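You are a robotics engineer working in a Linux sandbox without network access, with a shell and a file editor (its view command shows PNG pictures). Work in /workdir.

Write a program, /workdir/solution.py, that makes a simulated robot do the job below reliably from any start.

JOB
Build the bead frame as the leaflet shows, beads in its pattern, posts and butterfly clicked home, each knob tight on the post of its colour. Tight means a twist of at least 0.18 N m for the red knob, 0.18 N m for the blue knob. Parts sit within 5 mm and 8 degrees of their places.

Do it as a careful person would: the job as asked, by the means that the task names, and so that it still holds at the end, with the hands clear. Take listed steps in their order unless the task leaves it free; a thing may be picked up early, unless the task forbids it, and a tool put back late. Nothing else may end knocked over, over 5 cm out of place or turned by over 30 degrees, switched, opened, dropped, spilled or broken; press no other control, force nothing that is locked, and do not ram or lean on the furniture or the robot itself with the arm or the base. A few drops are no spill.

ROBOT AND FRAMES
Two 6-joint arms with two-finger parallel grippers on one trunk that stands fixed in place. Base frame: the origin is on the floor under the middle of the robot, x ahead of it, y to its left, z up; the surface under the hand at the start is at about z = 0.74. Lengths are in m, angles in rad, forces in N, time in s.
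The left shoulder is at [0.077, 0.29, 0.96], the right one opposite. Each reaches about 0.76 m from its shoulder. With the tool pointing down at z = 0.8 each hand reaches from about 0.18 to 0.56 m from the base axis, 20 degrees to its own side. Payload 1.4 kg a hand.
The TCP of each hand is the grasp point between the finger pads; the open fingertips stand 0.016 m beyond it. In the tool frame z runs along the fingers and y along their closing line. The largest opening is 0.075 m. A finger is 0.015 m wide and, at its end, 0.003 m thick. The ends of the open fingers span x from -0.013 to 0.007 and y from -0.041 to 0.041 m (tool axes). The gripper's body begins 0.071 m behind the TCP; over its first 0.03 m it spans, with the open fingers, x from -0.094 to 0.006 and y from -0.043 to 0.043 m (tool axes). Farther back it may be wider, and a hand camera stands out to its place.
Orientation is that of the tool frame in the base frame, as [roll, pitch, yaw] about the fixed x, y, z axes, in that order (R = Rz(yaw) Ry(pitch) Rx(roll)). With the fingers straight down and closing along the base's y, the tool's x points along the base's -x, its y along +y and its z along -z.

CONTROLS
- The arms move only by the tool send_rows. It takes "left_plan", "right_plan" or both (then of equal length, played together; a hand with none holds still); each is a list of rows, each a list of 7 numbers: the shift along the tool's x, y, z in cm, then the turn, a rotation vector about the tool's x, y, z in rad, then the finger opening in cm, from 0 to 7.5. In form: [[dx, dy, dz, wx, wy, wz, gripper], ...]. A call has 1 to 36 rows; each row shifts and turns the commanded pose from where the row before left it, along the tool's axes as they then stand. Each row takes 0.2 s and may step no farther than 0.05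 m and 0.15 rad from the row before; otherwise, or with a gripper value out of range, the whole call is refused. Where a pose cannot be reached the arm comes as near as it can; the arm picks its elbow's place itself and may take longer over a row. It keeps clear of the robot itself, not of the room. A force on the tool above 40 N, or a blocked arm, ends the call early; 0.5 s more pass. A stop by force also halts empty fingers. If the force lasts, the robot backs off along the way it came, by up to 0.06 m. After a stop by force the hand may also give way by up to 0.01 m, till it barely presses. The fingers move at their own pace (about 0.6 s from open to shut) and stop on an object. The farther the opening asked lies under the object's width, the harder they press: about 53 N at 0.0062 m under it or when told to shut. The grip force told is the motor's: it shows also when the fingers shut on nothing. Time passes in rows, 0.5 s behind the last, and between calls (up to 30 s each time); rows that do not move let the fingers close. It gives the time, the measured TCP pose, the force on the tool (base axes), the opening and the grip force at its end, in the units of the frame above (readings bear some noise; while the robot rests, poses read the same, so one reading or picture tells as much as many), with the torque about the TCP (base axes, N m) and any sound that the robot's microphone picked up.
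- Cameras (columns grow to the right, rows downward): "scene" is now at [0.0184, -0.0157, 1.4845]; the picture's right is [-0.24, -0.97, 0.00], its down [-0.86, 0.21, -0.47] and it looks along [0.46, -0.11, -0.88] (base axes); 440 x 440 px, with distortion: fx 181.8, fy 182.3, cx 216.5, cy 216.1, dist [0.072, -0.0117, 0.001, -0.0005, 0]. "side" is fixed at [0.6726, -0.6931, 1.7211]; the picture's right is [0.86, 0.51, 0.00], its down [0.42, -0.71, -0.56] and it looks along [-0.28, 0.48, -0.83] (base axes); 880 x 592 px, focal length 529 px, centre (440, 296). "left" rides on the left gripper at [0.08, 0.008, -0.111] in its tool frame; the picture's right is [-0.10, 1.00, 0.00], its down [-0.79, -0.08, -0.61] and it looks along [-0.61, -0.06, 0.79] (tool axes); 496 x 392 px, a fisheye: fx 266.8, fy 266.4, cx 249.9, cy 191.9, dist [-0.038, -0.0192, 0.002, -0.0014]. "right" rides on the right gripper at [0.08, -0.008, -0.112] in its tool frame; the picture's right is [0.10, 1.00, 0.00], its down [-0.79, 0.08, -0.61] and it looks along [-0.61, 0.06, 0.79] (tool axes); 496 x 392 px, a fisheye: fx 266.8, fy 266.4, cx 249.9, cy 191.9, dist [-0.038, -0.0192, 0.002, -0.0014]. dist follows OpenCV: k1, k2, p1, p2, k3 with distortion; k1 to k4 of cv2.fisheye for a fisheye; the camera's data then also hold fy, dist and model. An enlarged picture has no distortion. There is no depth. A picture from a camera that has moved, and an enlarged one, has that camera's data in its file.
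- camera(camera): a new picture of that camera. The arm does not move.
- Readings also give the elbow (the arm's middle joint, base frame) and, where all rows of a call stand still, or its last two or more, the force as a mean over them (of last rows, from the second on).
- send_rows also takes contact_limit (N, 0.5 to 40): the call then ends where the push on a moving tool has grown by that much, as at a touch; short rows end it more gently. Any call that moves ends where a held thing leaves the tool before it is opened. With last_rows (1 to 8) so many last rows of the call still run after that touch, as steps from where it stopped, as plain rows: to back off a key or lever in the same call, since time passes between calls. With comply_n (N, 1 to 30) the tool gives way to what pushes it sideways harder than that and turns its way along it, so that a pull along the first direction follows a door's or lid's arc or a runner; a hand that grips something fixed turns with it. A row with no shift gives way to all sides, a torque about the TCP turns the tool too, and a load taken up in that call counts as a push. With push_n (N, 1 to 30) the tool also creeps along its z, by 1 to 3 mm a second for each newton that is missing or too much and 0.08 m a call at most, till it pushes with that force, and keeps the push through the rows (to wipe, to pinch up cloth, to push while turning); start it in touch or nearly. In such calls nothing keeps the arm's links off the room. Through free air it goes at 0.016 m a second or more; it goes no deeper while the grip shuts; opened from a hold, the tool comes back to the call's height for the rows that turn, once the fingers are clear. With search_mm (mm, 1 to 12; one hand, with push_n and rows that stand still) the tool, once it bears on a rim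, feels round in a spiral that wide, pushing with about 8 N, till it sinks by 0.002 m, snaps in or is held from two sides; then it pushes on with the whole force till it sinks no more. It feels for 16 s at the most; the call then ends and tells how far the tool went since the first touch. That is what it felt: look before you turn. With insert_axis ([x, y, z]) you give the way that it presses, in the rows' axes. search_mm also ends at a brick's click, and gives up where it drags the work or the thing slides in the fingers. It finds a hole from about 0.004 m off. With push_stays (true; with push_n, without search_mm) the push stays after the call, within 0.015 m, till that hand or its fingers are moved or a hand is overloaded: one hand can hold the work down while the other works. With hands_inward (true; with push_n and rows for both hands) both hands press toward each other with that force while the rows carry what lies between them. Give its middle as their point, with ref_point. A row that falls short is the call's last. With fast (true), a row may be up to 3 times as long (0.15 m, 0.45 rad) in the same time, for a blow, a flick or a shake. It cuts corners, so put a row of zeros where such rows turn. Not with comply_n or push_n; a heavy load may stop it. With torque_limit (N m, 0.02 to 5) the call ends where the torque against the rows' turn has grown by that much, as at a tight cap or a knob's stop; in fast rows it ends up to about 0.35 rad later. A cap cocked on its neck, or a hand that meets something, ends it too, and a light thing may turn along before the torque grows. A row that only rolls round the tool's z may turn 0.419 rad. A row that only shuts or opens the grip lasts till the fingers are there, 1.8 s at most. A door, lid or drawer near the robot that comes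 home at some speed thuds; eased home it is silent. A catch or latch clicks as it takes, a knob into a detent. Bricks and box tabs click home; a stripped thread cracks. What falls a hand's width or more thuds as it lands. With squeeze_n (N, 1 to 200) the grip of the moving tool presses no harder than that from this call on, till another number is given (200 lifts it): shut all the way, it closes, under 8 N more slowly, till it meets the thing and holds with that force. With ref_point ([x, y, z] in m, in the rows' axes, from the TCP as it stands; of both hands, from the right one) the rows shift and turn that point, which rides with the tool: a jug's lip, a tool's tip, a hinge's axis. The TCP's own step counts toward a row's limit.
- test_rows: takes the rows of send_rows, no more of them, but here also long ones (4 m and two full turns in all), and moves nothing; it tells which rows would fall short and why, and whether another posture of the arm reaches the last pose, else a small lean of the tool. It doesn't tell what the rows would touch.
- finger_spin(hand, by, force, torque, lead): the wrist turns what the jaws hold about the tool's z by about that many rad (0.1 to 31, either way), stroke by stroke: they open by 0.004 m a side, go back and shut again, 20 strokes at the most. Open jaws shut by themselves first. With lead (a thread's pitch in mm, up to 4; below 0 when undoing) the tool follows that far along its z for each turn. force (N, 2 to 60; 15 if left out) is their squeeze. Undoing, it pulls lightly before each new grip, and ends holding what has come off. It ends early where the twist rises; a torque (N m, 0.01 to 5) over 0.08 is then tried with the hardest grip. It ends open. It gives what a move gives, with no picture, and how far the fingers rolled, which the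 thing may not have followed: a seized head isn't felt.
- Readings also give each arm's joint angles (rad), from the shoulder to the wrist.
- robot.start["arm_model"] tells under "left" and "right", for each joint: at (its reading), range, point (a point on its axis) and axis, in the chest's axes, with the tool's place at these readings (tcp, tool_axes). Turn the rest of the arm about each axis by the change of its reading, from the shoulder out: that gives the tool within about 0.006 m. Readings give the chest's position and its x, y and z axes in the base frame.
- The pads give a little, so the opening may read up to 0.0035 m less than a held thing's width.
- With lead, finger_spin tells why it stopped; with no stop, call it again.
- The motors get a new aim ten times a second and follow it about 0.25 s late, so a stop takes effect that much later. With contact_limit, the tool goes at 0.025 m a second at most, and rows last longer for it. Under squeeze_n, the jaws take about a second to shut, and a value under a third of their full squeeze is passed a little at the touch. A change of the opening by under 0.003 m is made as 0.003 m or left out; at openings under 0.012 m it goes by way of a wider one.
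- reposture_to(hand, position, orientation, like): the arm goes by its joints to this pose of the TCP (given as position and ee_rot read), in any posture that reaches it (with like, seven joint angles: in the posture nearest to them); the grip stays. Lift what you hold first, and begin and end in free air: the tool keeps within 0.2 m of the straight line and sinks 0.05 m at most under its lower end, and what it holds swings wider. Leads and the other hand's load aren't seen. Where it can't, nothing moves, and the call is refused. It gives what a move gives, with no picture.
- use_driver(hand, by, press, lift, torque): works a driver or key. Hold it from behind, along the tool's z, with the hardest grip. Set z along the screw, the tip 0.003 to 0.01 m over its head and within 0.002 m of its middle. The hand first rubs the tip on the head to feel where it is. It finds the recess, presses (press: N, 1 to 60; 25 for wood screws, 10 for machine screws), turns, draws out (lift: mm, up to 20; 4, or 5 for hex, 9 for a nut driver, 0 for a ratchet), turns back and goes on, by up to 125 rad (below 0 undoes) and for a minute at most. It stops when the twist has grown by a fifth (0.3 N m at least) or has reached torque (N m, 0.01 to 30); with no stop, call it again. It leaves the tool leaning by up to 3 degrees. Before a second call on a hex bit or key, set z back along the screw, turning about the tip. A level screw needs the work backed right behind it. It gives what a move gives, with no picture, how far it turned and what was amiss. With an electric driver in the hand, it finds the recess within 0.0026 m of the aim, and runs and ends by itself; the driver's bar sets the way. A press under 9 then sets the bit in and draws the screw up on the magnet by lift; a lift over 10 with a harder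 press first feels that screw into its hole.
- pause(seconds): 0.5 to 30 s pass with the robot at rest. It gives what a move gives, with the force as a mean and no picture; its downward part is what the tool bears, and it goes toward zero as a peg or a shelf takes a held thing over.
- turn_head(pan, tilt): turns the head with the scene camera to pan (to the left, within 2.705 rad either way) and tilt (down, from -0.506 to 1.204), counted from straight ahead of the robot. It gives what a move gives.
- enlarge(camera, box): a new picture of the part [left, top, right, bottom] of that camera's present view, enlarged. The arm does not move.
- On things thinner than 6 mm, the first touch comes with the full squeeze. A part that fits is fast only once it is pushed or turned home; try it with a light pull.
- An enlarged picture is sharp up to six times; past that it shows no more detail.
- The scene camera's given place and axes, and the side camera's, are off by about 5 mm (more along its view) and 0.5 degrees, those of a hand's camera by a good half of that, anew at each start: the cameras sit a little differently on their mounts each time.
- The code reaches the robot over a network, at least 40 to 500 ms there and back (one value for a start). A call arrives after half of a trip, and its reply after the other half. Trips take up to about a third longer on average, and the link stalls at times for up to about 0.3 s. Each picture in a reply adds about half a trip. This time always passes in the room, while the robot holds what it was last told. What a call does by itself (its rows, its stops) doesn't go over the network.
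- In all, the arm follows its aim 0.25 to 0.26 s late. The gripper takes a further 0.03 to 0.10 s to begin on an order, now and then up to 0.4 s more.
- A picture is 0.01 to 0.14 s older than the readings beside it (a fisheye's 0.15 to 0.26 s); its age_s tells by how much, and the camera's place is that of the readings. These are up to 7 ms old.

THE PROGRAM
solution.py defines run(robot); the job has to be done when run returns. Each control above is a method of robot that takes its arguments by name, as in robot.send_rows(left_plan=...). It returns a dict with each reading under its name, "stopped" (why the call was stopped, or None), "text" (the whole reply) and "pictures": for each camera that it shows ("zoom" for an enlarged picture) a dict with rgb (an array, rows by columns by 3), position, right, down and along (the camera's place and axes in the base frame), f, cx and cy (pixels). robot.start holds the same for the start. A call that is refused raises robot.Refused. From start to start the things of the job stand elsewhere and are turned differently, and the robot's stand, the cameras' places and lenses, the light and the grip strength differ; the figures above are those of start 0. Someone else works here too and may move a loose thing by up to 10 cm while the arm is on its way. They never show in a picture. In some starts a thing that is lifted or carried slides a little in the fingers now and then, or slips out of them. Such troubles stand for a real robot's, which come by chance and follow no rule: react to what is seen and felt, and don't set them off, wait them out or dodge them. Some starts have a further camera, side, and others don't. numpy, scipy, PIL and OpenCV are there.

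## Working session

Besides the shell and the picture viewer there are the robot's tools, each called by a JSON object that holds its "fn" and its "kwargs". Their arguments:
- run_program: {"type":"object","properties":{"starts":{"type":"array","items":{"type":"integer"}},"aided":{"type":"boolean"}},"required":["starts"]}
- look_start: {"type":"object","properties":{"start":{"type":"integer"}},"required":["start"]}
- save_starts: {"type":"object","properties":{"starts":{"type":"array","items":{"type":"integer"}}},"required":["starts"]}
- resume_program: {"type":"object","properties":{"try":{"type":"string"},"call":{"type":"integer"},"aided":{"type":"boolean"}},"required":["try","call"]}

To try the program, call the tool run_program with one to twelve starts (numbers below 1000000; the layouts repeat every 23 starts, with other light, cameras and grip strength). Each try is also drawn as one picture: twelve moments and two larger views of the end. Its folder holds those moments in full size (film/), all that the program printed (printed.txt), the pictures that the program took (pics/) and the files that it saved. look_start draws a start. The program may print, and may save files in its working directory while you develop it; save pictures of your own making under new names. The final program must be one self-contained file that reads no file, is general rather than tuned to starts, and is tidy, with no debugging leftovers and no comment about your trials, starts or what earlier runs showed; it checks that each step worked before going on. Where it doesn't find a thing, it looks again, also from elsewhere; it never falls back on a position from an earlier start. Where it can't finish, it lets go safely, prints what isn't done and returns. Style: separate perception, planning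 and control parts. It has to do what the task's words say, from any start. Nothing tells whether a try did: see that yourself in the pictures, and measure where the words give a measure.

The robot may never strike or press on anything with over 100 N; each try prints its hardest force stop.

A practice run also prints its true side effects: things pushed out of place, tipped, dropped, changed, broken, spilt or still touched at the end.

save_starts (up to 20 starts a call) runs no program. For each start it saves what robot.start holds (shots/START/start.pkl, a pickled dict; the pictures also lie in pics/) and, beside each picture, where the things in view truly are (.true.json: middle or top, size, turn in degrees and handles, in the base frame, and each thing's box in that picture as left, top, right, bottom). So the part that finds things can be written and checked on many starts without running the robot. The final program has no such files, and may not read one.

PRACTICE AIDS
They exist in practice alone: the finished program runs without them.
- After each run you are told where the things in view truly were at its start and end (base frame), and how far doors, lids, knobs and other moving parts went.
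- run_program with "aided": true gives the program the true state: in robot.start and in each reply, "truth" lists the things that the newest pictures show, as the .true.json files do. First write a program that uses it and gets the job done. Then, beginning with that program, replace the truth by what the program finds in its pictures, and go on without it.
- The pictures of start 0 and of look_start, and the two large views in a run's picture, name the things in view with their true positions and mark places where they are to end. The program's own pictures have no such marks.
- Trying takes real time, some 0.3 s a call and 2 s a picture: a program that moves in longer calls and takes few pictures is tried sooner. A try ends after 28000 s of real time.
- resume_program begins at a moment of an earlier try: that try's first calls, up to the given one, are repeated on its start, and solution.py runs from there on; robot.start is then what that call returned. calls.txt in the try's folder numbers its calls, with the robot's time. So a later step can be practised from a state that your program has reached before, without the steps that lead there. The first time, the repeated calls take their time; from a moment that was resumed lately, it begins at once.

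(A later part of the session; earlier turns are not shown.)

```bash
cd /workdir && cat src/a_geometry.py src/b_parts.py src/c_robot.py
```

```text
"""Builds the bead frame with a two-armed robot.

The file has these parts: geometry, the shapes of the parts, the model of the robot,
perception, planning, control, and the job itself.
"""
import functools
import itertools

import cv2
import numpy as np
from scipy.linalg import eigh
from scipy.optimize import least_squares
from scipy.sparse.csgraph import dijkstra
from scipy.spatial import ConvexHull
from scipy.spatial.transform import Rotation

# ======================================================================================
# Geometry. A pose is a 4 x 4 matrix; lengths are in metres and angles in radians.
# ======================================================================================

TABLE = 0.74
X, Y, Z = np.eye(3)
DEG = np.pi / 180


def frame(position=(0, 0, 0), axes=np.eye(3)):
    pose = np.eye(4)
    pose[:3, :3] = axes
    pose[:3, 3] = position
    return pose


def shift(x=0.0, y=0.0, z=0.0):
    return frame((x, y, z))


def turn(vector):
    return frame(axes=cv2.Rodrigues(np.asarray(vector, float))[0])


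def flat(x, y, yaw, z=TABLE):
    """An upright pose."""
    return shift(x, y, z) @ turn(Z * yaw)


def inverse(pose):
    return frame(-pose[:3, :3].T @ pose[:3, 3], pose[:3, :3].T)


def apply(pose, points):
    return points @ np.swapaxes(pose[..., :3, :3], -1, -2) + (
        pose[:3, 3] if pose.ndim == 2 else pose[..., None, :3, 3])


def rotation_vector(axes):
    return Rotation.from_matrix(axes).as_rotvec()


def nudged(pose, step):
    """The pose shifted by step[:3] and turned about its origin by step[3:], in outer axes."""
    return frame(pose[:3, 3] + step[:3], turn(step[3:])[:3, :3] @ pose[:3, :3])


def difference(pose, origin):
    """The step that nudges origin to pose."""
    return np.r_[pose[:3, 3] - origin[:3, 3], rotation_vector(pose[:3, :3] @ origin[:3, :3].T)]


def gap(a, b):
    """The distance and the angle between two poses."""
    step = difference(a, b)
    return np.linalg.norm(step[:3]), np.linalg.norm(step[3:])


def between(a, b, count):
    """Evenly spaced poses after a, ending at b."""
    step = difference(b, a)
    return np.array([nudged(a, step * (i + 1) / count) for i in range(count)])


def unit(vector):
    return vector / np.linalg.norm(vector, axis=-1, keepdims=True)


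def heading(pose):
    return np.arctan2(pose[1, 0], pose[0, 0])


def level(pose):
    """The upright pose on the table under this one."""
    return flat(*pose[:2, 3], heading(pose))


def lean(pose):
    return np.arccos(np.clip(pose[2, 2], -1, 1))


FACETS = unit(np.array([d for d in itertools.product((1, 0, -1), repeat=3) if d > (0, 0, 0)], float))


class Solid:
    """A convex body: exact corners for outlines, and 26 bounding planes for distances and rays."""

    def __init__(self, corners, colour=None):
        self.corners = np.asarray(corners, float)
        self.colour = colour
        reach = self.corners @ FACETS.T
        self.low, self.high = reach.min(0), reach.max(0)
        self.bounds = np.array(list(itertools.product(*zip(self.corners.min(0), self.corners.max(0)))))

    def distance(self, points):
        reach = points @ FACETS.T
        return np.maximum(reach - self.high, self.low - reach).max(-1)

    def hides(self, eye, points, grow):
        start, run = FACETS @ eye, (points - eye) @ FACETS.T + 1e-12
        a, b = (self.low - grow - start) / run, (self.high + grow - start) / run
        enter, leave = np.minimum(a, b).max(1), np.maximum(a, b).min(1)
        return (enter < leave) & (enter < 1) & (leave > 0)


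def block(centre, size, colour=None, rounding=0.0):
    signs = np.array(list(itertools.product((-1, 1), repeat=3)))
    bulge = rounding * FACETS[(FACETS >= 0).all(1)] if rounding else np.zeros((1, 3))
    return Solid(np.vstack([centre + s * (np.array(size) / 2 - rounding + bulge) for s in signs]), colour)


def turned(profile, colour=None, centre=(0, 0, 0), sides=40):
    """A body of revolution about z; the profile lists (radius, height)."""
    angles = np.arange(sides) * 2 * np.pi / sides
    rings = [np.c_[r * np.cos(angles), r * np.sin(angles), np.full(sides, z)] for r, z in profile]
    return Solid(np.vstack(rings) + centre, colour)


def skin(solids, spacing):
    """Points on the surface of the solids, about one for each cell of the given size."""
    points = [solid.corners for solid in solids]
    for solid in solids:
        for triangle in solid.corners[ConvexHull(solid.corners).simplices]:
            n = int(1.5 * np.linalg.norm(triangle - np.roll(triangle, 1, 0), axis=1).max() / spacing) + 1
            i, j = np.triu_indices(n + 1)
            points.append(np.c_[i, j - i, n - j] / n @ triangle)
    points = np.vstack(points)
    return points[np.unique(np.round(points / spacing), axis=0, return_index=True)[1]]
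# ======================================================================================
# The parts. Each has its origin at the middle of its foot, z up, x along its length.
# ======================================================================================

ROD_PLACES = (-0.064, 0.0, 0.064)       # along the base, from its red end
POST_PLACES = {"red": -0.135, "blue": 0.135}
BASE_TOP, BEAD_HEIGHT, ROD_LENGTH, ROD_DEPTH = 0.044, 0.035, 0.162, 0.023
TENON, POST_TOP, STUD_TOP, RAIL_HEIGHT, KNOB_HEIGHT, PEG = 0.022, 0.149, 0.189, 0.028, 0.021, 0.014
STAND_TOP = 0.030
STAND_DEPTH = {"rod": 0.024, "red post": TENON, "blue post": TENON, "butterfly": PEG}
BEAD_COLOURS = {"ball": "red", "cube": "yellow", "drum": "green"}


class Shape:
    """What is known about one kind of part.

    holes: (centre, outward axis, radius) of the dark openings.
    pinches: (point, closing axis, width, cost) of the ways to hold it.
    order: how many equal places it has in a full turn about z; two_ended: alike upside down.
    rests: the turns under which it lies still on the table.
    marks: flat dark openings whose outlines show in close-ups.
    """

    def __init__(self, solids, holes=(), pinches=(), order=1, two_ended=False, rests=((0, 0, 0),), marks=()):
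        self.solids, self.holes, self.pinches, self.order = solids, holes, pinches, order
        self.details = solids + list(marks)
        self.corners = np.vstack([solid.corners for solid in solids])
        self.centre = (self.corners.min(0) + self.corners.max(0)) / 2
        self.radius = np.linalg.norm(self.corners - self.centre, axis=1).max()
        self.tall = self.centre[2] > 0.05
        self.skin = skin(solids, 0.008) if pinches else None
        flips = [np.eye(4)] + [shift(z=2 * self.centre[2]) @ turn(X * np.pi)] * two_ended
        self.twins = np.array([flip @ turn(Z * 2 * np.pi * i / order) for flip in flips for i in range(order)])
        self.rests = []
        for vector in rests:
            pose = turn(np.array(vector) * DEG) @ frame(-self.centre)
            self.rests.append(shift(z=-apply(pose, self.corners)[:, 2].min()) @ pose)


def across(count, height, width, cost=0.0):
    """Pinches through the z axis, evenly spread over a half turn."""
    return [(Z * height, np.array([np.cos(a), np.sin(a), 0]), width, cost) for a in np.arange(count) * np.pi / count]


def along_bar(places, height, width):
    return [(np.array([x, 0, height]), Y, width, 12 * abs(x)) for x in places]


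def bead_shape(solid, width, order):
    bore = [(Z * BEAD_HEIGHT, Z, 0.0065), (Z * 0, -Z, 0.0065)]
    pinches = across(min(order // 2, 12), BEAD_HEIGHT / 2, width) + across(min(order // 2, 12), 0.025, width, 1.0)
    pinches += [(np.array([0, 0, BEAD_HEIGHT / 2]), Z, BEAD_HEIGHT, 3.0)]
    return Shape([solid], bore, pinches, order, True, [(0, 0, 0), (0, 90, 0)])


def post_shape(colour):
    solids = [block(Z * (TENON + POST_TOP) / 2, (0.026, 0.026, POST_TOP - TENON), colour, 0.003),
              block(Z * TENON / 2, (0.018, 0.018, TENON)),
              turned([(0.004, POST_TOP), (0.004, STUD_TOP)], sides=12)]
    pinches = across(2, 0.136, 0.026) + across(2, 0.120, 0.026, 0.3) + across(2, 0.095, 0.026, 0.6)
    return Shape(solids, (), pinches, 4, rests=[(0, 90, 0)])


def knob_shape(colour):
    heights = (0.0076, KNOB_HEIGHT)
    angles = np.linspace(-13, 13, 5) * DEG
    lobe = (0.0166 + 0.0011 * np.cos(8 * angles)) * np.exp(1j * angles)
    lobes = [Solid([(p.real, p.imag, z) for p in np.r_[lobe, -lobe] * 1j ** (i / 2) for z in heights], colour)
             for i in range(4)]
    solids = [turned([(0.0158, z) for z in heights], colour)] + lobes + [turned([(0.009, 0), (0.009, 0.0076)], sides=12)]
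    return Shape(solids, [(Z * 0, -Z, 0.004)], across(12, 0.015, 0.034), 8, rests=[(0, 0, 0), (180, 0, 0), (0, 90, 0)])


def butterfly_shape():
    def wing(middle, long, short, slope, side):
        angles = np.arange(20) * np.pi / 10
        rim = middle + (long * np.cos(angles) + 1j * short * np.sin(angles)) * np.exp(1j * slope * DEG)
        return Solid([(side * p.real, y, PEG + p.imag) for p in rim for y in (-0.0054, 0.0054)], "purple")

    ovals = [(0.0193 + 0.0373j, 0.0148, 0.0104, 43), (0.0136 + 0.0149j, 0.0131, 0.0112, -52)]
    solids = [wing(*oval, side) for oval in ovals for side in (-1, 1)]
    solids += [block(Z * (PEG + 0.0195), (0.010, 0.015, 0.039), None, 0.003), block(Z * PEG / 2, (0.014, 0.008, PEG))]
    pinches = [(Z * (PEG + 0.028), Y, 0.015, 0.0), (Z * (PEG + 0.040), X, 0.064, 1.0)]
    return Shape(solids, (), pinches, 2, rests=[(90, 0, 0)])


def make_shapes():
    ball = [(np.sqrt(0.0215 ** 2 - z * z), z + BEAD_HEIGHT / 2) for z in 0.0215 * np.sin(np.linspace(-0.951, 0.951, 13))]
    drum = [(0.019, 0), (0.021, 0.002), (0.021, 0.033), (0.019, BEAD_HEIGHT)]
    rod = [(0.004, 0), (0.005, 0.001), (0.005, ROD_LENGTH - 0.001), (0.004, ROD_LENGTH)]
    feet = [block((x, 0, 0.006), (0.048, 0.15, 0.012), colour, 0.0035) for colour, x in POST_PLACES.items()]
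    rail_holes = [(np.array([x, 0, RAIL_HEIGHT]), Z, 0.004) for x in (-0.135, 0, 0.135)]
    rail_marks = [turned([(0.0045, RAIL_HEIGHT)], "dark", X * x, 20) for x in POST_PLACES.values()]
    rail_marks += [block(Z * RAIL_HEIGHT, (0.0145, 0.0085, 0), "dark")]
    shapes = {
        "base": Shape([block(Z * 0.028, (0.34, 0.05, 0.032), "wood", 0.002)] + feet,
                      pinches=along_bar((0, -0.03, 0.03, -0.06, 0.06), 0.033, 0.05)),
        "stand": Shape([block(Z * STAND_TOP / 2, (0.21, 0.06, STAND_TOP), "wood")],
                       pinches=along_bar((0, -0.03, 0.03), 0.021, 0.06), order=2),
        "rail": Shape([block(Z * RAIL_HEIGHT / 2, (0.316, 0.04, RAIL_HEIGHT), "wood")], rail_holes,
                      along_bar((0, -0.03, 0.03, -0.06, 0.06), 0.019, 0.04), 2,
                      rests=[(0, 0, 0), (90, 0, 0), (180, 0, 0)], marks=rail_marks),
        "rod": Shape([turned(rod, "wood", sides=24)], (),
                     [pinch for z, cost in ((0.112, 0), (0.081, 0.3), (0.05, 0)) for pinch in across(12, z, 0.010, cost)],
                     24, True, [(0, 90, 0)]),
        "ball": bead_shape(turned(ball, "red"), 0.043, 24),
        "drum": bead_shape(turned(drum, "green"), 0.042, 24),
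        "cube": bead_shape(block(Z * BEAD_HEIGHT / 2, (BEAD_HEIGHT,) * 3, "yellow", 0.003), BEAD_HEIGHT, 4),
        "butterfly": butterfly_shape(),
    }
    for colour in POST_PLACES:
        shapes[colour + " post"] = post_shape(colour)
        shapes[colour + " knob"] = knob_shape(colour)
    return shapes


SHAPES = make_shapes()
KIT = {"base": 1, "rail": 1, "stand": 2, "red post": 1, "blue post": 1, "butterfly": 1, "rod": 3,
       "cube": 3, "drum": 3, "ball": 3, "red knob": 1, "blue knob": 1}

SHEET = (0.420, 0.297)                   # the leaflet leans back on a prop; x points into it
SHEET_POSE = shift(z=0.005) @ turn(Y * 30 * DEG)
SHAPES["leaflet"] = Shape([Solid([(x, y * SHEET[0] / 2, z) for x, z in ((0, 0), (0, 0.005), (0.149, 0.263), (0.19, 0))
                                  for y in (-1, 1)])])


class Thing:
    """A part on the table, in a hand, or built in (then seat is its pose on the base)."""

    def __init__(self, kind, pose):
        self.kind, self.shape, self.pose, self.seat = kind, SHAPES[kind], pose, None
        self.merit, self.failed_grasps = 1.0, []

    @property
    def centre(self):
        return apply(self.pose, self.shape.centre)

    def bodies(self):
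        return [(self.pose, solid) for solid in self.shape.solids]


def bodies_of(things):
    return [body for thing in things for body in thing.bodies()]
# ======================================================================================
# The model of the robot.
# ======================================================================================

SIDES = {"left": -1, "right": 1}
DOWN = np.diag([-1.0, 1.0, -1.0])
UPPER_ARM, FOREARM, WRIST_DROP = 0.264, np.array([0.245, 0, 0.06]), 0.074
STRAIGHT = np.arctan2(FOREARM[2], FOREARM[0])        # the elbow's angle when the arm is stretched out
WRIST_TO_TCP = np.array([0.044, 0, 0.1663])
JOINT_RANGE = np.array([[-1.7, 1.7], [-0.6, 2.059], [0.30, 2.6], [-1.536, 1.536], [0.035, 3.107], [-2.059, 2.059]])
STIFFNESS = np.array([400, 400, 400, 11, 11, 9])     # of the joints, in N m per radian
PARKED = np.array([-1.6, -0.1, 1.75, 1.4, 1.57, 0.0])
WAITING = np.array([-0.35, -0.05, 1.7, 1.2, 1.57, 0.0])
HEAD = (-0.15, 1.0)                      # pan and tilt that show the whole table
HOME = np.array([0.0, 0.26, 1.64, 1.24, 1.57, 0.0])
WIDEST, FINGERTIP = 0.075, 0.016
CAMERA_PLACE = np.array([0.08, 0, -0.111])


def shoulder(hand):
    return np.array([0.06, -0.3 * SIDES[hand], 0.96])


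def spins(axis, angles):
    """Rotation matrices about the x, y or z axis (0, 1, 2) for an array of angles."""
    i, j = (axis + 1) % 3, (axis + 2) % 3
    axes = np.zeros(np.shape(angles) + (3, 3))
    axes[..., axis, axis] = 1
    axes[..., i, i] = axes[..., j, j] = np.cos(angles)
    axes[..., j, i] = np.sin(angles)
    axes[..., i, j] = -np.sin(angles)
    return axes


def forward(hand, joints):
    """Tool poses for joint angles, and the places of the shoulder, elbow, forearm's end, wrist and wrist motor."""
    side, q = SIDES[hand], np.moveaxis(np.asarray(joints, float), -1, 0)
    plane = spins(2, side * q[0])
    root = shoulder(hand) + 0.02 * plane[..., 0]
    elbow = root + UPPER_ARM * (plane @ spins(1, q[1]))[..., 2]
    end = elbow + plane @ spins(1, q[1] + q[2] - np.pi / 2) @ FOREARM
    link = plane @ spins(1, q[1] + q[2] + q[3] - np.pi)
    wrist = end - WRIST_DROP * link[..., 2]
    tool = np.zeros(q.shape[1:] + (4, 4))
    tool[..., :3, :3] = link @ spins(0, side * (np.pi / 2 - q[4])) @ spins(2, -side * q[5]) @ DOWN
    tool[..., :3, 3] = wrist + tool[..., :3, :3] @ WRIST_TO_TCP
    tool[..., 3, 3] = 1
    return tool, (root, elbow, end, wrist, wrist + 0.065 * link[..., 0])


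def solve_joints(hand, tools):
    """Joint angles for tool poses; out of reach, the elbow comes out straight and so out of range."""
    side = SIDES[hand]
    wrist = tools[..., :3, 3] - tools[..., :3, :3] @ WRIST_TO_TCP - shoulder(hand)
    azimuth = np.arctan2(wrist[..., 1], wrist[..., 0])
    m = spins(2, -azimuth) @ tools[..., :3, :3] @ DOWN
    pitch = np.arctan2(m[..., 0, 2], m[..., 2, 2])
    roll = -np.arcsin(np.clip(m[..., 1, 2], -1, 1))
    yaw = np.arctan2(m[..., 1, 0], m[..., 1, 1])
    out = np.hypot(wrist[..., 0], wrist[..., 1]) - 0.02 + WRIST_DROP * np.sin(pitch)
    up = wrist[..., 2] + WRIST_DROP * np.cos(pitch)
    length = np.linalg.norm(FOREARM)
    bend = np.arccos(np.clip((out ** 2 + up ** 2 - UPPER_ARM ** 2 - length ** 2) / (2 * UPPER_ARM * length), -1, 1))
    lift = np.arctan2(out, up) - np.arctan2(length * np.sin(bend), UPPER_ARM + length * np.cos(bend))
    elbow = bend + STRAIGHT
    return np.stack([side * azimuth, lift, elbow, pitch + np.pi - lift - elbow, np.pi / 2 - side * roll, -side * yaw], -1)


def gravity_torques(hand, joints):
    """Rough torques of the arm's own weight about the three pitch joints, which bend under them."""
    tool, (root, elbow, end, wrist, _) = forward(hand, joints)
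    outward = spins(2, SIDES[hand] * np.asarray(joints)[..., 0])[..., 0]
    masses = [(1.2, (root + elbow) / 2), (1.0, (elbow + end) / 2), (0.45, (end + wrist) / 2),
              (1.05, wrist + 0.05 * tool[..., :3, 2])]
    return np.stack([sum(9.81 * mass * ((place - pivot) * outward).sum(-1) for mass, place in masses[i:])
                     for i, pivot in enumerate((root, elbow, end))], -1)


def joint_effects(hand, joints):
    """The tool's nudge for a radian of each joint, as rows."""
    side, (tool, (root, elbow, end, wrist, motor)) = SIDES[hand], forward(hand, joints)
    sideways = spins(2, side * joints[..., 0])[..., 1]
    axes = np.stack([0 * root + side * Z, *[sideways] * 3, -side * unit(motor - wrist), side * tool[..., :3, 2]], -2)
    levers = tool[..., None, :3, 3] - np.stack([0 * root + shoulder(hand), root, elbow, end, wrist, wrist], -2)
    return np.concatenate([np.cross(axes, levers), axes], -1)


def joint_rates(hand, joints, velocity):
    """The joints' rates that shift the tool with this velocity, damped where the elbow is nearly straight."""
    effects = joint_effects(hand, joints)
    normal = effects @ np.swapaxes(effects, -1, -2) + 1e-4 * np.eye(6)
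    return np.linalg.solve(normal, (effects[..., :3] @ velocity)[..., None])[..., 0]


class ArmModel:
    """The true arm, and how it differs from its readings.

    The errors are the joints' offsets and bending, the camera's mount, a shift of the tool and a tilt of the
    arm's root. The shift acts through the joints, and counts from what makes the readings right in the home posture.
    """

    EXPECTED = np.r_[np.zeros(6), 0.0015, 0.0025, 0.006, np.zeros(11)]
    DOUBT = np.r_[0.01, 0.015, 0.015, 0.045, 0.03, 0.045, 0.001, 0.0015, 0.003,
                  [0.0025] * 3, [0.004] * 3, [0.002] * 3, 0.01, 0.01]

    def __init__(self, hand, mount):
        self.hand, self.given_mount = hand, mount
        self.set_errors(self.EXPECTED)

    def set_errors(self, errors):
        self.errors, self.mount = errors, nudged(self.given_mount, errors[9:15])
        self.root = frame(shoulder(self.hand)) @ turn(np.r_[errors[18:], 0]) @ frame(-shoulder(self.hand))
        self.shift = errors[15:18] + (forward(self.hand, HOME)[0] - self.tool(self.bent(HOME)))[:3, 3]

    def bent(self, read):
        joints = read + self.errors[:6]
        joints[..., 1:4] += self.errors[6:9] * gravity_torques(self.hand, read)
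        return joints

    def true_joints(self, read):
        joints = self.bent(read)
        return joints + joint_rates(self.hand, joints, self.shift)

    def rough_reading(self, joints):
        return solve_joints(self.hand, frame(-self.shift) @ forward(self.hand, joints)[0]) - self.errors[:6]

    def reading(self, joints):
        """The tool poses that are read in these true postures."""
        read = self.rough_reading(joints)
        for _ in range(10):
            read[..., 2] = np.maximum(read[..., 2], STRAIGHT + 0.15)
            read = read + 0.8 * (joints - self.true_joints(read))
        return forward(self.hand, read)[0]

    def tool(self, joints):
        return self.root @ forward(self.hand, joints)[0]

    def solve(self, tools):
        return solve_joints(self.hand, inverse(self.root) @ tools)

    def slack(self, joints):
        """How far the nearest joint is from the end of its range, truly or by its reading.

        A shift toward the shoulder keeps the true elbow from getting straight.
        """
        read = self.rough_reading(joints)
        elbow = 3.4 * (read[..., 2] + self.errors[2] - STRAIGHT - 0.707 * (joints[..., 2] - STRAIGHT)) - 0.1
        margins = np.minimum(np.minimum(joints, read) - JOINT_RANGE[:, 0], JOINT_RANGE[:, 1] - np.maximum(joints, read))
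        return np.minimum(margins.min(-1), np.minimum(elbow, read[..., 2] - STRAIGHT - 0.17))

    def reach(self, points):
        """The level distance of points from the shoulder, counting what the shift takes from the arm's length."""
        ways = np.asarray(points)[..., :2] - shoulder(self.hand)[:2]
        return np.linalg.norm(ways, axis=-1) + np.maximum(0, -2 * unit(ways) @ self.shift[:2])


FINGER = [(0.006, 0.016, 0.003), (-0.008, 0.016, 0.003), (0.006, -0.008, 0.006), (-0.028, -0.008, 0.006),
          (0.006, -0.035, 0.017), (-0.050, -0.035, 0.017), (0.006, -0.052, 0.029), (-0.075, -0.052, 0.029),
          (0.006, -0.066, 0.029), (-0.094, -0.066, 0.029), (-0.094, -0.060, 0.029)]      # x, z, thickness
PALM = [block((-0.044, 0, -0.076), (0.100, 0.090, 0.028)),
        turned([(0.031, -0.17), (0.031, -0.09)], centre=(-0.044, 0, 0), sides=12)]


def gripper_solids(opening):
    """The fingers, the palm and the motor in the tool frame."""
    fingers = []
    for side in (-1, 1):
        for part in (FINGER[:4], FINGER[2:]):
            fingers.append(Solid([(x, side * (opening / 2 + y), z) for x, z, thickness in part for y in (0, thickness)]))
    return fingers + PALM


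def camera_solids(hand):
    """The hand's camera and its bracket in the tool frame."""
    y = -0.008 * SIDES[hand]
    return [block((0.03, y / 2, -0.115), (0.09, 0.014, 0.010)), block((0.086, y, -0.116), (0.028, 0.024, 0.028))]


def arm_bodies(model, joints, opening):
    """The links and the gripper of an arm in this posture."""
    points = apply(model.root, np.array(forward(model.hand, joints)[1]))
    bodies = [(model.tool(joints), solid) for solid in gripper_solids(opening) + camera_solids(model.hand)]
        axis, length = unit(b - a), np.linalg.norm(b - a)
        side = unit(np.cross(axis, (1, 2, 3)))
        bodies.append((frame(a, np.c_[side, np.cross(axis, side), axis]), turned([(0.05, -0.04), (0.05, length + 0.04)], sides=8)))
    return bodies


def trunk_bodies(hand):
    """The platform, the head's pole and this arm's own root."""
    solids = [block((0.03, 0, 0.86), (0.24, 0.85, 0.07)), block((-0.02, 0, 1.2), (0.08, 0.08, 0.7)),
              block(shoulder(hand), (0.10, 0.10, 0.14))]
    return [(np.eye(4), solid) for solid in solids]
```

```bash
cd /workdir && cat dev/hooks.py dev/t4.py dev/ck.py dev/off.py dev/ed.py build.sh dev/lg.sh; ls runs/036_start61 | head -30
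```

```text
# ---------------- dev hooks (not part of the final program) ----------------
import pickle, time, traceback, base64, zlib
from PIL import Image
np.set_printoptions(precision=4, suppress=True, linewidth=200)
LOGF = open('log.txt', 'w'); CALLS = [0, 0.0]; VIEWS = []
def log(*a):
    if a == ('',): return
    LOGF.write(f'[{CALLS[0]} {CALLS[1]:.0f}s] ' + ' '.join(str(x) for x in a) + '\n'); LOGF.flush()
def mm(d): return '(' + ' '.join(f'{v*1000:.1f}' for v in d[:3]) + ' | ' + ' '.join(f'{v/DEG:.1f}' for v in d[3:]) + ')'
class Spy:
    def __init__(s, r): s.__dict__['r'] = r
    def __getattr__(s, n):
        f = getattr(s.r, n)
        if n in ('start', 'Refused'): return f
        def g(**k):
            r = f(**k); CALLS[0] += 1; CALLS[1] = r.get('t', CALLS[1])
            if 'truth' in r: watch(r['truth'])
            extra = [l for l in r['text'].split('\n') if l and not l.startswith(('left', 'right', 't:', 'chest', 'head'))]
            opts = {a: b for a, b in k.items() if not a.endswith('_plan') and a != 'insert_axis'}
            if n not in ('enlarge', 'camera', 'turn_head') and (extra or r['stopped']):
                h = k.get('hand') or ('left' if 'left_plan' in k else 'right')
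                log('  call', n, h, opts, 'F', r.get(h + '_ft_force'), 'w', r.get(h + '_width'), ' / '.join(extra)[:420])
            return r
        return g
_fit = fit_outline; QUIET = [False]
def overlay(view, solids, poses):
    im = np.ascontiguousarray(np.clip(view.rgb, 0, 255).astype(np.uint8))
    for pose, col in poses:
        for s in solids:
            if view.local(apply(pose, s.corners))[:, 2].min() > 0.01:
                cv2.polylines(im, [np.round(np.clip(view.silhouette(pose, s), -3000, 3000) * 8).astype(np.int32)], True, col, 1, cv2.LINE_AA, 3)
    return im
def kind_of(solids):
    return next((k for k, s in SHAPES.items() if solids[0] is s.solids[0]), '?')
def keep(view, tag, **k):
    VIEWS.append(dict(tag=tag, rgb=np.clip(view.raw, 0, 255).astype(np.uint8), focal=view.focal, middle=view.middle, pose=view.pose, **k))
    pickle.dump(VIEWS, open('views.pkl', 'wb'))
_vinit = View.__init__
def vinit(s, rgb, *a, **k): _vinit(s, rgb, *a, **k); s.raw = rgb
View.__init__ = vinit
def traced(cls, *names):
    for n in names:
        def wrap(f, n=n):
            def g(s, *a, **k):
                log(n, *[getattr(x, 'kind', getattr(x, 'hand', '')) for x in a]); return f(s, *a, **k)
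            return g
        setattr(cls, n, wrap(getattr(cls, n)))
def checkpoint(w, tag=''):
    class P(pickle.Pickler):
        def persistent_id(s, o):
            if isinstance(o, Spy): return 'robot'
            if isinstance(o, Shape): return next(k for k, v in SHAPES.items() if v is o)
            if isinstance(o, type) and o.__name__ in globals(): return 'class ' + o.__name__
    import io
    for l in w.cameras.lenses.values(): l['rgb'] = np.zeros(l['rgb'].shape[:2] + (0,), np.uint8)
    f = io.BytesIO(); P(f, 2).dump(w); open(f'ck{CALLS[0]:04d}.pkl', 'wb').write(f.getvalue()); log('CHECKPOINT', tag)
def restore(robot, blob, call):
    import io
    class U(pickle.Unpickler):
        def persistent_load(s, k): return robot if k == 'robot' else globals()[k[6:]] if k.startswith('class ') else SHAPES[k]
    CALLS[0] = call
    return U(io.BytesIO(zlib.decompress(base64.b64decode(blob)))).load()
def snap(w, name, points, pad, tag):
    v = w.cameras.look(name, points, pad); Image.fromarray(np.clip(v.raw, 0, 255).astype(np.uint8)).save(f's{CALLS[0]:04d}_{tag}.jpg', quality=90); return v
_locate = locate
def locate(views, solids, pose, doubt, others=(), turns=(0,)):
    f = _locate(views, solids, pose, doubt, others, turns); k = kind_of(solids)
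    log('  fit', k, len(views), mm(difference(f.pose, pose)), f'sup {f.support:.2f} mer {f.merit:.2f} n {f.seen:.0f}')
    pics(f'f{CALLS[0]:04d}_{k.replace(" ", "")}.jpg', [overlay(v, solids, [(pose, (255, 0, 255)), (f.pose, (0, 255, 255))]) for v in views])
    return f
def pics(name, ims):
    h = max(i.shape[0] for i in ims); Image.fromarray(np.hstack([np.pad(i, ((0, h - i.shape[0]), (0, 0), (0, 0))) for i in ims])).save(name, quality=85)
RESUME = None
TRACEF = open('trace.txt', 'w'); _finish = Arm.finish
def finish(s, reply, options):
    r = read_pose(reply, s.hand)
    TRACEF.write(f"[{CALLS[0]}] {s.hand} at {r[:3,3].round(4)} read-cmd {mm(difference(r, s.command))} trim {mm(s.trim)} F {reply[s.hand+'_ft_force']} M {reply[s.hand+'_moment']} w {reply[s.hand+'_width']} {'PUSH' if 'push_n' in options else ''} {'STOP' if reply['stopped'] else ''}\n"); TRACEF.flush()
    return _finish(s, reply, options)
Arm.finish = finish
_refine = Workshop.refine
def refine(s, name, solids, pose, others, doubt, start, otherwise=None, also=()):
    views = s.cameras.close_ups(name, [(start, solid) for solid in solids], others); views = views and [*views, *also]
    f = views and fit_outline(views, solids, pose, doubt, others, 8.0, start); k = kind_of(solids)
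    if f:
        log('  refine', k, len(views), mm(difference(f.pose, start)), f'sup {f.support:.2f} mer {f.merit:.2f} n {f.seen:.0f} z {f.pose[2,3]:.4f}')
        pics(f'r{CALLS[0]:04d}_{k.replace(" ", "")}.jpg', [overlay(v, solids, [(f.pose, (0, 255, 255))]) for v in views])
    return f.pose if f and f.support > 0.55 else otherwise
Workshop.refine = refine
def side_snap(w, points, tag, pad=0.0):
    if not hasattr(side_snap, 'p'): side_snap.p = w.robot.camera(camera='side')['pictures']['side']
    p = side_snap.p; v = View(p['rgb'], p['f'], (p['cx'], p['cy']), given_pose(p)); px = v.pixels(points)
    c = (px.min(0)+px.max(0))/2; h = max(np.ptp(px, axis=0).max()/2, 40)
    z = w.robot.enlarge(camera='side', box=[int(x) for x in (*c-h, *c+h)])['pictures']['zoom']
    Image.fromarray(z['rgb']).save(f's{CALLS[0]:04d}_{tag}.jpg', quality=92)
TRUTH = {}
def watch(things):
    for name in {t['name'] for t in things}:
        for t in (t for t in things if t['name'] == name):
            c = np.array(t['centre']); known = TRUTH.setdefault(name, [])
            if not any(np.linalg.norm(c - k) < 0.004 for k in known):
                known.append(c)
                if CALLS[0] > 30: log('    truth', name, t['centre'], 'yaw', t.get('yaw'), 'tilt', t.get('tilt'))
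_print = print
def print(*a): log('PRINT', *a); (_print(*a) if not str(a[0]).startswith('Trouble') else None)
_cal = Workshop.calibrate
def calibrate(s, count):
    _cal(s, count); log('  calibrated', len(s.cameras.calibration.sightings), *[(h, (m.errors[:6] / DEG).round(1).tolist(), (m.shift * 1000).round().tolist()) for h, m in s.models.items()])
    if count == 3: checkpoint(s, 'ready')
Workshop.calibrate = calibrate
_build = Job.build
def build(s, step):
    log('BUILD', s.done, step.kind); _build(s, step); s.done += 1; checkpoint(s, 'built %d' % s.done); s.done -= 1
Job.build = build
traced(Workshop, 'take', 'put_down', 'recover', 'look_again', 'calibrate')
traced(Job, 'hover', 'set_up_base', 'empty_hand')
_la = Workshop.look_again
def look_again(s):
    old = list(s.things); _la(s)
    log('  gone', [(t.kind, t.centre.round(3).tolist()) for t in old if t not in s.things], 'new', [(t.kind, t.centre.round(3).tolist(), round(lean(t.pose) / DEG), round(t.merit, 2)) for t in s.things if t not in old],
        'missing', [k for k, n in KIT.items() if sum(t.kind == k for t in s.things) < n], 'base', s.base.pose[:2, 3], round(heading(s.base.pose) / DEG, 1))
    top = LAST_TOP[0]; im = np.ascontiguousarray(np.clip(top.rgb, 0, 255).astype(np.uint8))
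    for b in bodies_of(s.things): cv2.polylines(im, [np.round(np.clip(top.silhouette(*b), -3000, 3000) * 8).astype(np.int32)], True, (0, 255, 255), 1, cv2.LINE_AA, 3)
    Image.fromarray(im).save(f't{CALLS[0]:04d}_top.jpg', quality=88)
Workshop.look_again = look_again
LAST_TOP = [None]; _top_view = top_view
def top_view(*a, **k): LAST_TOP[0] = _top_view(*a, **k); return LAST_TOP[0]
_take = Workshop.take
def take(s, plan):
    t = plan.thing.pose @ plan.grasp
    log('  plan', plan.hand, plan.thing.kind, plan.thing.centre.round(3), 'slant', round(np.arccos(-t[2, 2]) / DEG), 'cost', round(plan.cost, 1), 'to', plan.end[:3, 3].round(3)); return _take(s, plan)
Workshop.take = take
_run = run
def run(robot):
    t0 = time.time()
    try:
        if RESUME:
            job = restore(Spy(robot), *RESUME)
            for t in job.things: t.__dict__.setdefault('failed_grasps', [])
            if 'patch' in globals(): patch(job)
            try:
                for step in job.steps[job.done:]:
                    job.persist(job.build, step); job.done += 1
            except Trouble as trouble: print('Giving up', trouble)
            job.wind_up()
        else: _run(Spy(robot))
    except Exception:
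        log(traceback.format_exc()); _print(traceback.format_exc()[-400:])
    log('real', round(time.time() - t0), 'cpu', round(time.process_time()))
from off import *
ims=[];stats={}
for s in map(int,sys.argv[1:]):
    sv,lv,full,wb=load(s);t0=time.time()
    top=top_view(sv);table=find_table(top)
    axes=LOOKING_DOWN@turn(X*50*DEG)[:3,:3]
    lf=stitch(lv,axes,1000,(700,350),(1200,650))
    pose,m=find_leaflet(lf);pat,pose=read_pattern(lf,pose)
    known=find_kit(top,[Thing('leaflet',pose)],table);out=''
    for kind,n in KIT.items():
        f=[t for t in known if t.kind==kind]
        out+=f' {kind[:5]}:'+','.join(f'{t.merit*100:.0f}'+('' if lean(t.pose)<.2 else 'L') for t in f)+'?'*(n-len(f))
    print(s,table.ravel().round(2)[[0,1,3]],pose[:2,3].round(2),round(heading(pose)/DEG),round(m,2),pat and ' '.join(''.join(k[0] for k in l) for l in pat),out,round(time.time()-t0))
    if '?' in out or not pat: ims.append(draw(top,known)[150:,100:1350])
    pickle.dump(([(t.kind,t.pose) for t in known],table,pat),open(f'/tmp/scene{s%23}.pkl','wb'))
    for t in known[1:]:
        for sol in t.shape.solids:
            if not sol.colour: continue
            bl=np.random.default_rng(0).dirichlet(np.full(8,.6),300)@sol.bounds;P=apply(t.pose,bl[sol.distance(bl)<-0.002])
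            P=P[~hidden(top.eye,P,[b for b in bodies_of(known) if b[1] is not sol or b[0] is not t.pose],0.002)]
            if len(P)>5:
                x,y=chroma(sample(top.rgb,top.pixels(P)));stats.setdefault((t.kind,sol.colour),[]).append(np.c_[(np.degrees(np.arctan2(y,x))+40)%360-40,np.hypot(x,y)])
for k,v in stats.items():
    v=np.vstack(v);print(k,np.percentile(v[:,0],[2,10,50,90,98]).round(),np.percentile(v[:,1],[2,10,50,90,98]).round(2))
if ims: mont(ims[:6],cols=2,h=450)
from off import *
import sol,io
class Spy: pass
def ck(f):
    class U(pickle.Unpickler):
        def persistent_load(s,k): return None if k=='robot' else getattr(sol,k[6:]) if k.startswith('class ') else SHAPES[k]
    w=U(open(f,'rb')).load()
    for m in w.models.values():
        if not hasattr(m,'shift'): m.set_errors(m.errors)
    return w
from PIL import Image
def pic(w,f,hand):
    p=json.load(open(f+'.json'));rgb=np.array(Image.open(f+'.png').convert('RGB'))
    rd=given_pose(p);bl=[]
    if hand!='scene':
        a=w.arms[hand];a.reading=rd@inverse(a.model.given_mount);rd=solve_joints(hand,a.reading);bl=[(a.pose,s) for s in gripper_solids(a.width)]
        if a.load: a.load.thing.pose=a.pose@a.load.pose
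    return View(rgb*w.cameras.gains[hand],p['f'],(p['cx']-.5,p['cy']-.5),w.cameras.calibration.camera_pose(hand,rd),bl)
def mm(d): return '(' + ' '.join(f'{v*1000:.1f}' for v in d[:3]) + ' | ' + ' '.join(f'{v/DEG:.1f}' for v in d[3:]) + ')'
def picfile(run,call):
    """the picture of this call number"""
    calls=[int(l.split()[0]) for l in open(f'/workdir/runs/{run}/calls.txt') if 'enlarge' in l]
    fs=sorted(glob.glob(f'/workdir/runs/{run}/pics/*_zoom.png'),key=lambda f:int(os.path.basename(f).split('_')[0]))
    return fs[calls[-len(fs):].index(call)][:-4]
import os;os.environ['OMP_NUM_THREADS']='1';os.environ['OPENBLAS_NUM_THREADS']='1'
from sol import *
import pickle,time,json,glob,sys
from mont import mont
np.set_printoptions(precision=4,suppress=True,linewidth=200)
def mkview(p,wb): return View(p['rgb']*wb,p['f'],(p['cx']-.5,p['cy']-.5),given_pose(p))
def load(s):
    d=(glob.glob(f'/workdir/runs/009_start{s}')+glob.glob(f'/workdir/runs/011_start{s}'))[0]
    L=pickle.load(open(d+'/log.pkl','rb'))
    st=L[-1]['pics']['scene'] if L[-1]['tag']=='start' else pickle.load(open(f'/workdir/shots/{s}/start.pkl','rb'))['pictures']['scene']
    wb=white_balance('scene',st)
    return [mkview(e['pic'],wb) for e in L if e['tag']=='survey'],[mkview(e['pic'],wb) for e in L if e['tag']=='leaf'],L[0]['pic'],wb
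def truth(s):
    th={}
    for f in glob.glob(f'/workdir/shots/{s%23}/pics/*.true.json'):
        for t in json.load(open(f))['things']: th[(t['name'],tuple(t['centre']))]=t
    return list(th.values())
def draw(view,things,k=1):
    im=np.ascontiguousarray(np.clip(view.rgb,0,255).astype(np.uint8))
    if k!=1: im=cv2.resize(im,None,fx=k,fy=k)
    for t in things:
        for b in (t.bodies() if isinstance(t,Thing) else [t]):
            cv2.polylines(im,[np.round(((np.clip(view.silhouette(*b),-3000,3000)+.5)*k-.5)*8).astype(np.int32)],True,(0,255,255),1,cv2.LINE_AA,3)
    return im
def sub(f,a,b,n=1):
    s=open(f).read(); assert s.count(a)>=1,(f,a); open(f,'w').write(s.replace(a,b,n))
def between(f,a,b,new):
    s=open(f).read(); i=s.index(a); j=s.index(b,i) if b else len(s); open(f,'w').write(s[:i]+new+s[j:])
A,B,C,D,E,P,G,H,J=['/workdir/src/'+n+'.py' for n in 'a_geometry b_parts c_robot d_vision e_survey f_planning g_control h_workshop i_job'.split()]
#!/bin/bash
# ./build.sh [dev files] [runs/X/ckNNNN.pkl]: joins src/*.py into solution.py (and dev/sol.py for offline tests)
cd /workdir
python3 - "$@" <<'PY'
import sys,glob,base64,zlib
s='\n\n'.join(open(f).read().rstrip('\n')+'\n' for f in sorted(glob.glob('src/*.py')))
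open('dev/sol.py','w').write(s)
if not sys.argv[1:]: s=''.join(l for l in s.splitlines(True) if not l.lstrip().startswith('log('))
if sys.argv[1:]!=['-n']:
    for f in sys.argv[1:]:
        if f.endswith('.pkl'): s+=f"\nRESUME=({base64.b64encode(zlib.compress(open(f,'rb').read()))!r},{int(f[-8:-4])})\n"
        else: s+='\n\n'+open(f).read()
    open('solution.py','w').write(s)
    compile(s,'solution.py','exec')
PY
#!/bin/bash
# lg.sh RUN [from [to]]: condensed log
awk -F'[][ ]' -v a=${2:-0} -v b=${3:-99999} '$2>=a && $2<=b' runs/$1/log.txt | grep -v "${X:-  fit\|refine\|  miss\|  bear\|CHECKPOINT\|empty_hand\| take \|hover\|release\|  click\|stroke\|twists}" | cut -c1-${W:-210}
calls.txt
f0062_base.jpg
f0070_base.jpg
f0078_base.jpg
f0086_base.jpg
f0094_base.jpg
f0102_base.jpg
film
film.png
log.txt
pics
printed.txt
solution.py
t0062_top.jpg
t0070_top.jpg
t0078_top.jpg
t0086_top.jpg
t0094_top.jpg
t0102_top.jpg
trace.txt
```

```bash
cd /workdir && cat src/d_vision.py | sed -n 1,140p
```

```text
# ======================================================================================
# Perception: colours, and fitting the outlines of known shapes to pictures.
# ======================================================================================

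TINTS = {"red": (0, 16, 0.11, 2), "wood": (27, 10, 0.045, 0.33), "yellow": (45, 10.5, 0.16, 2),
         "green": (138, 28, 0.075, 2), "blue": (222, 22, 0.08, 2), "purple": (282, 34, 0.06, 2)}
GREY_PATCH = {"scene": np.s_[300:, 100:340], "left": np.s_[270:380, 150:350], "right": np.s_[270:380, 150:350]}
WIDEST_RAY = 64 * DEG
GLARE, GLOOM = 195, 20


def chroma(rgb):
    r, g, b = np.moveaxis(rgb, -1, 0)
    total = r + g + b + 10
    return (r - (g + b) / 2) / total, 0.866 * (g - b) / total


def tint(rgb, colour):
    """How surely white-balanced pixels have the named colour, from 0 to 1."""
    hue, width, palest, deepest = TINTS[colour]
    x, y = chroma(rgb)
    off = np.abs((np.degrees(np.arctan2(y, x)) - hue + 180) % 360 - 180)
    depth = np.hypot(x, y)
    inside = np.minimum((width - off) / 6, np.minimum(depth - palest, deepest - depth) / 0.04)
    return np.clip(inside + 0.5, 0, 1)


def white_balance(name, picture):
    """Channel gains that make the robot's own body grey."""
    pixels = picture["rgb"][GREY_PATCH[name]].reshape(-1, 3).astype(np.float32)
    pixels = pixels[(pixels.min(1) > 15) & (pixels.max(1) < 235)]
    return 1 / np.median(pixels / pixels.mean(1, keepdims=True), axis=0)


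def given_pose(picture):
    axes = np.c_[picture["right"], picture["down"], picture["along"]]
    return frame(picture["position"], Rotation.from_matrix(axes).as_matrix())


def lens_pixels(picture, points):
    """Where points, in the camera's axes, lie in its full picture."""
    x, y, z = points.T
    radius, k = np.hypot(x, y) + 1e-9, picture["dist"]
    if picture["model"] == "fisheye":
        t = np.minimum(np.arctan2(radius, z), 1.2)
        bent = t * (1 + k[0] * t ** 2 + k[1] * t ** 4 + k[2] * t ** 6 + k[3] * t ** 8)
    else:
        t = np.minimum(radius / np.maximum(z, 1e-3), 1.8)
        bent = t * (1 + k[0] * t ** 2 + k[1] * t ** 4 + k[4] * t ** 6)
    return np.c_[picture["f"] * x * bent / radius + picture["cx"], picture["fy"] * y * bent / radius + picture["cy"]]


class View:
    """A white-balanced picture without distortion. blinds are the robot's bodies that may be in it."""

    def __init__(self, rgb, focal, middle, pose, blinds=(), valid=None):
        self.rgb = cv2.GaussianBlur(rgb.astype(np.float32), (0, 0), 0.7)
        self.focal, self.middle, self.pose, self.blinds = focal, np.array(middle, float), pose, list(blinds)
        self.size = np.array(rgb.shape[1::-1])
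        if valid is None:
            columns, rows = np.meshgrid(*(np.arange(n) - m for n, m in zip(self.size, self.middle)))
            valid = np.hypot(columns, rows) < focal * np.tan(WIDEST_RAY) if self.blinds else np.ones(rgb.shape[:2])
        self.valid = cv2.erode(valid.astype(np.uint8), np.ones((7, 7)), borderValue=0).astype(np.float32)
        self.tints, self.reading = {}, None

    @property
    def eye(self):
        return self.pose[:3, 3]

    @property
    def lens(self):
        return np.array([[self.focal, 0, self.middle[0]], [0, self.focal, self.middle[1]], [0, 0, 1]])

    def local(self, points):
        return (points - self.eye) @ self.pose[:3, :3]

    def pixels(self, points):
        local = self.local(points)
        return local[..., :2] / np.maximum(local[..., 2:], 0.005) * self.focal + self.middle

    def tint(self, colour):
        if colour not in self.tints:
            self.tints[colour] = tint(self.rgb, colour)
        return self.tints[colour]

    def corners(self, pose, solid):
        """The corners of as much of the solid as lies before the camera."""
        corners = apply(pose, solid.corners)
        depth = self.local(corners)[:, 2] - 0.02
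        front, back = np.flatnonzero(depth > 0)[:, None], np.flatnonzero(depth <= 0)
        cut = corners[front] + (corners[back] - corners[front]) * (depth[front] / (depth[front] - depth[back]))[..., None]
        return np.vstack([corners[depth > 0], cut.reshape(-1, 3)])

    def silhouette(self, pose, solid):
        pixels = self.pixels(self.corners(pose, solid)).astype(np.float32)
        return cv2.convexHull(pixels)[:, 0] if len(pixels) else np.full((3, 2), -9.0)

    def slopes(self, points, origin):
        """The derivatives of the points' pixels by a nudge about the origin: points x 2 x 6."""
        local = self.local(points)
        rows = (np.eye(3)[:2] - local[:, :2, None] / local[:, None, 2:] * Z) * self.focal / local[:, None, 2:]
        rows = rows @ self.pose[:3, :3].T
        return np.concatenate([rows, np.cross((points - origin)[:, None], rows)], -1)

    def near(self, bodies, points, pad):
        """Those of the bodies that overlap the points in this picture."""
        pixels = self.pixels(points)
        low, high = pixels.min(0) - pad, pixels.max(0) + pad
        boxes = [self.pixels(apply(pose, solid.bounds)) for pose, solid in bodies]
        return [body for body, box in zip(bodies, boxes) if (box.max(0) > low).all() and (box.min(0) < high).all()]


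def blank_view(pose, blinds):
    """A wide view without a picture, to tell what a camera would see."""
    return View(np.zeros((520, 520, 3)), 200, (260, 260), pose, blinds)


def sample(image, pixels):
    pixels = np.atleast_2d(pixels).astype(np.float32)
    if pixels.size == 0:
        return np.zeros(pixels.shape[:-1] + image.shape[2:], np.float32)
    grid = pixels if pixels.ndim == 3 else pixels[None]
    values = cv2.remap(image, grid[..., 0], grid[..., 1], cv2.INTER_LINEAR)
    return values if pixels.ndim == 3 else values[0]


def hidden(eye, points, bodies, grow=0.0):
    covered = np.zeros(len(points), bool)
    for pose, solid in bodies:
        back = inverse(pose)
        covered |= solid.hides(apply(back, eye), apply(back, points), grow)
    return covered


def stitch(views, axes, focal, middle, size):
    """Joins views from one place into a single view with the given axes and lens."""
    joined = View(np.zeros((8, 8, 3)), focal, middle, frame(views[0].eye, axes))
    rgb, best = np.zeros(size[::-1] + (3,), np.float32), np.zeros(size[::-1], np.float32)
    for view in views:
        warp = joined.lens @ axes.T @ view.pose[:3, :3] @ np.linalg.inv(view.lens)
```

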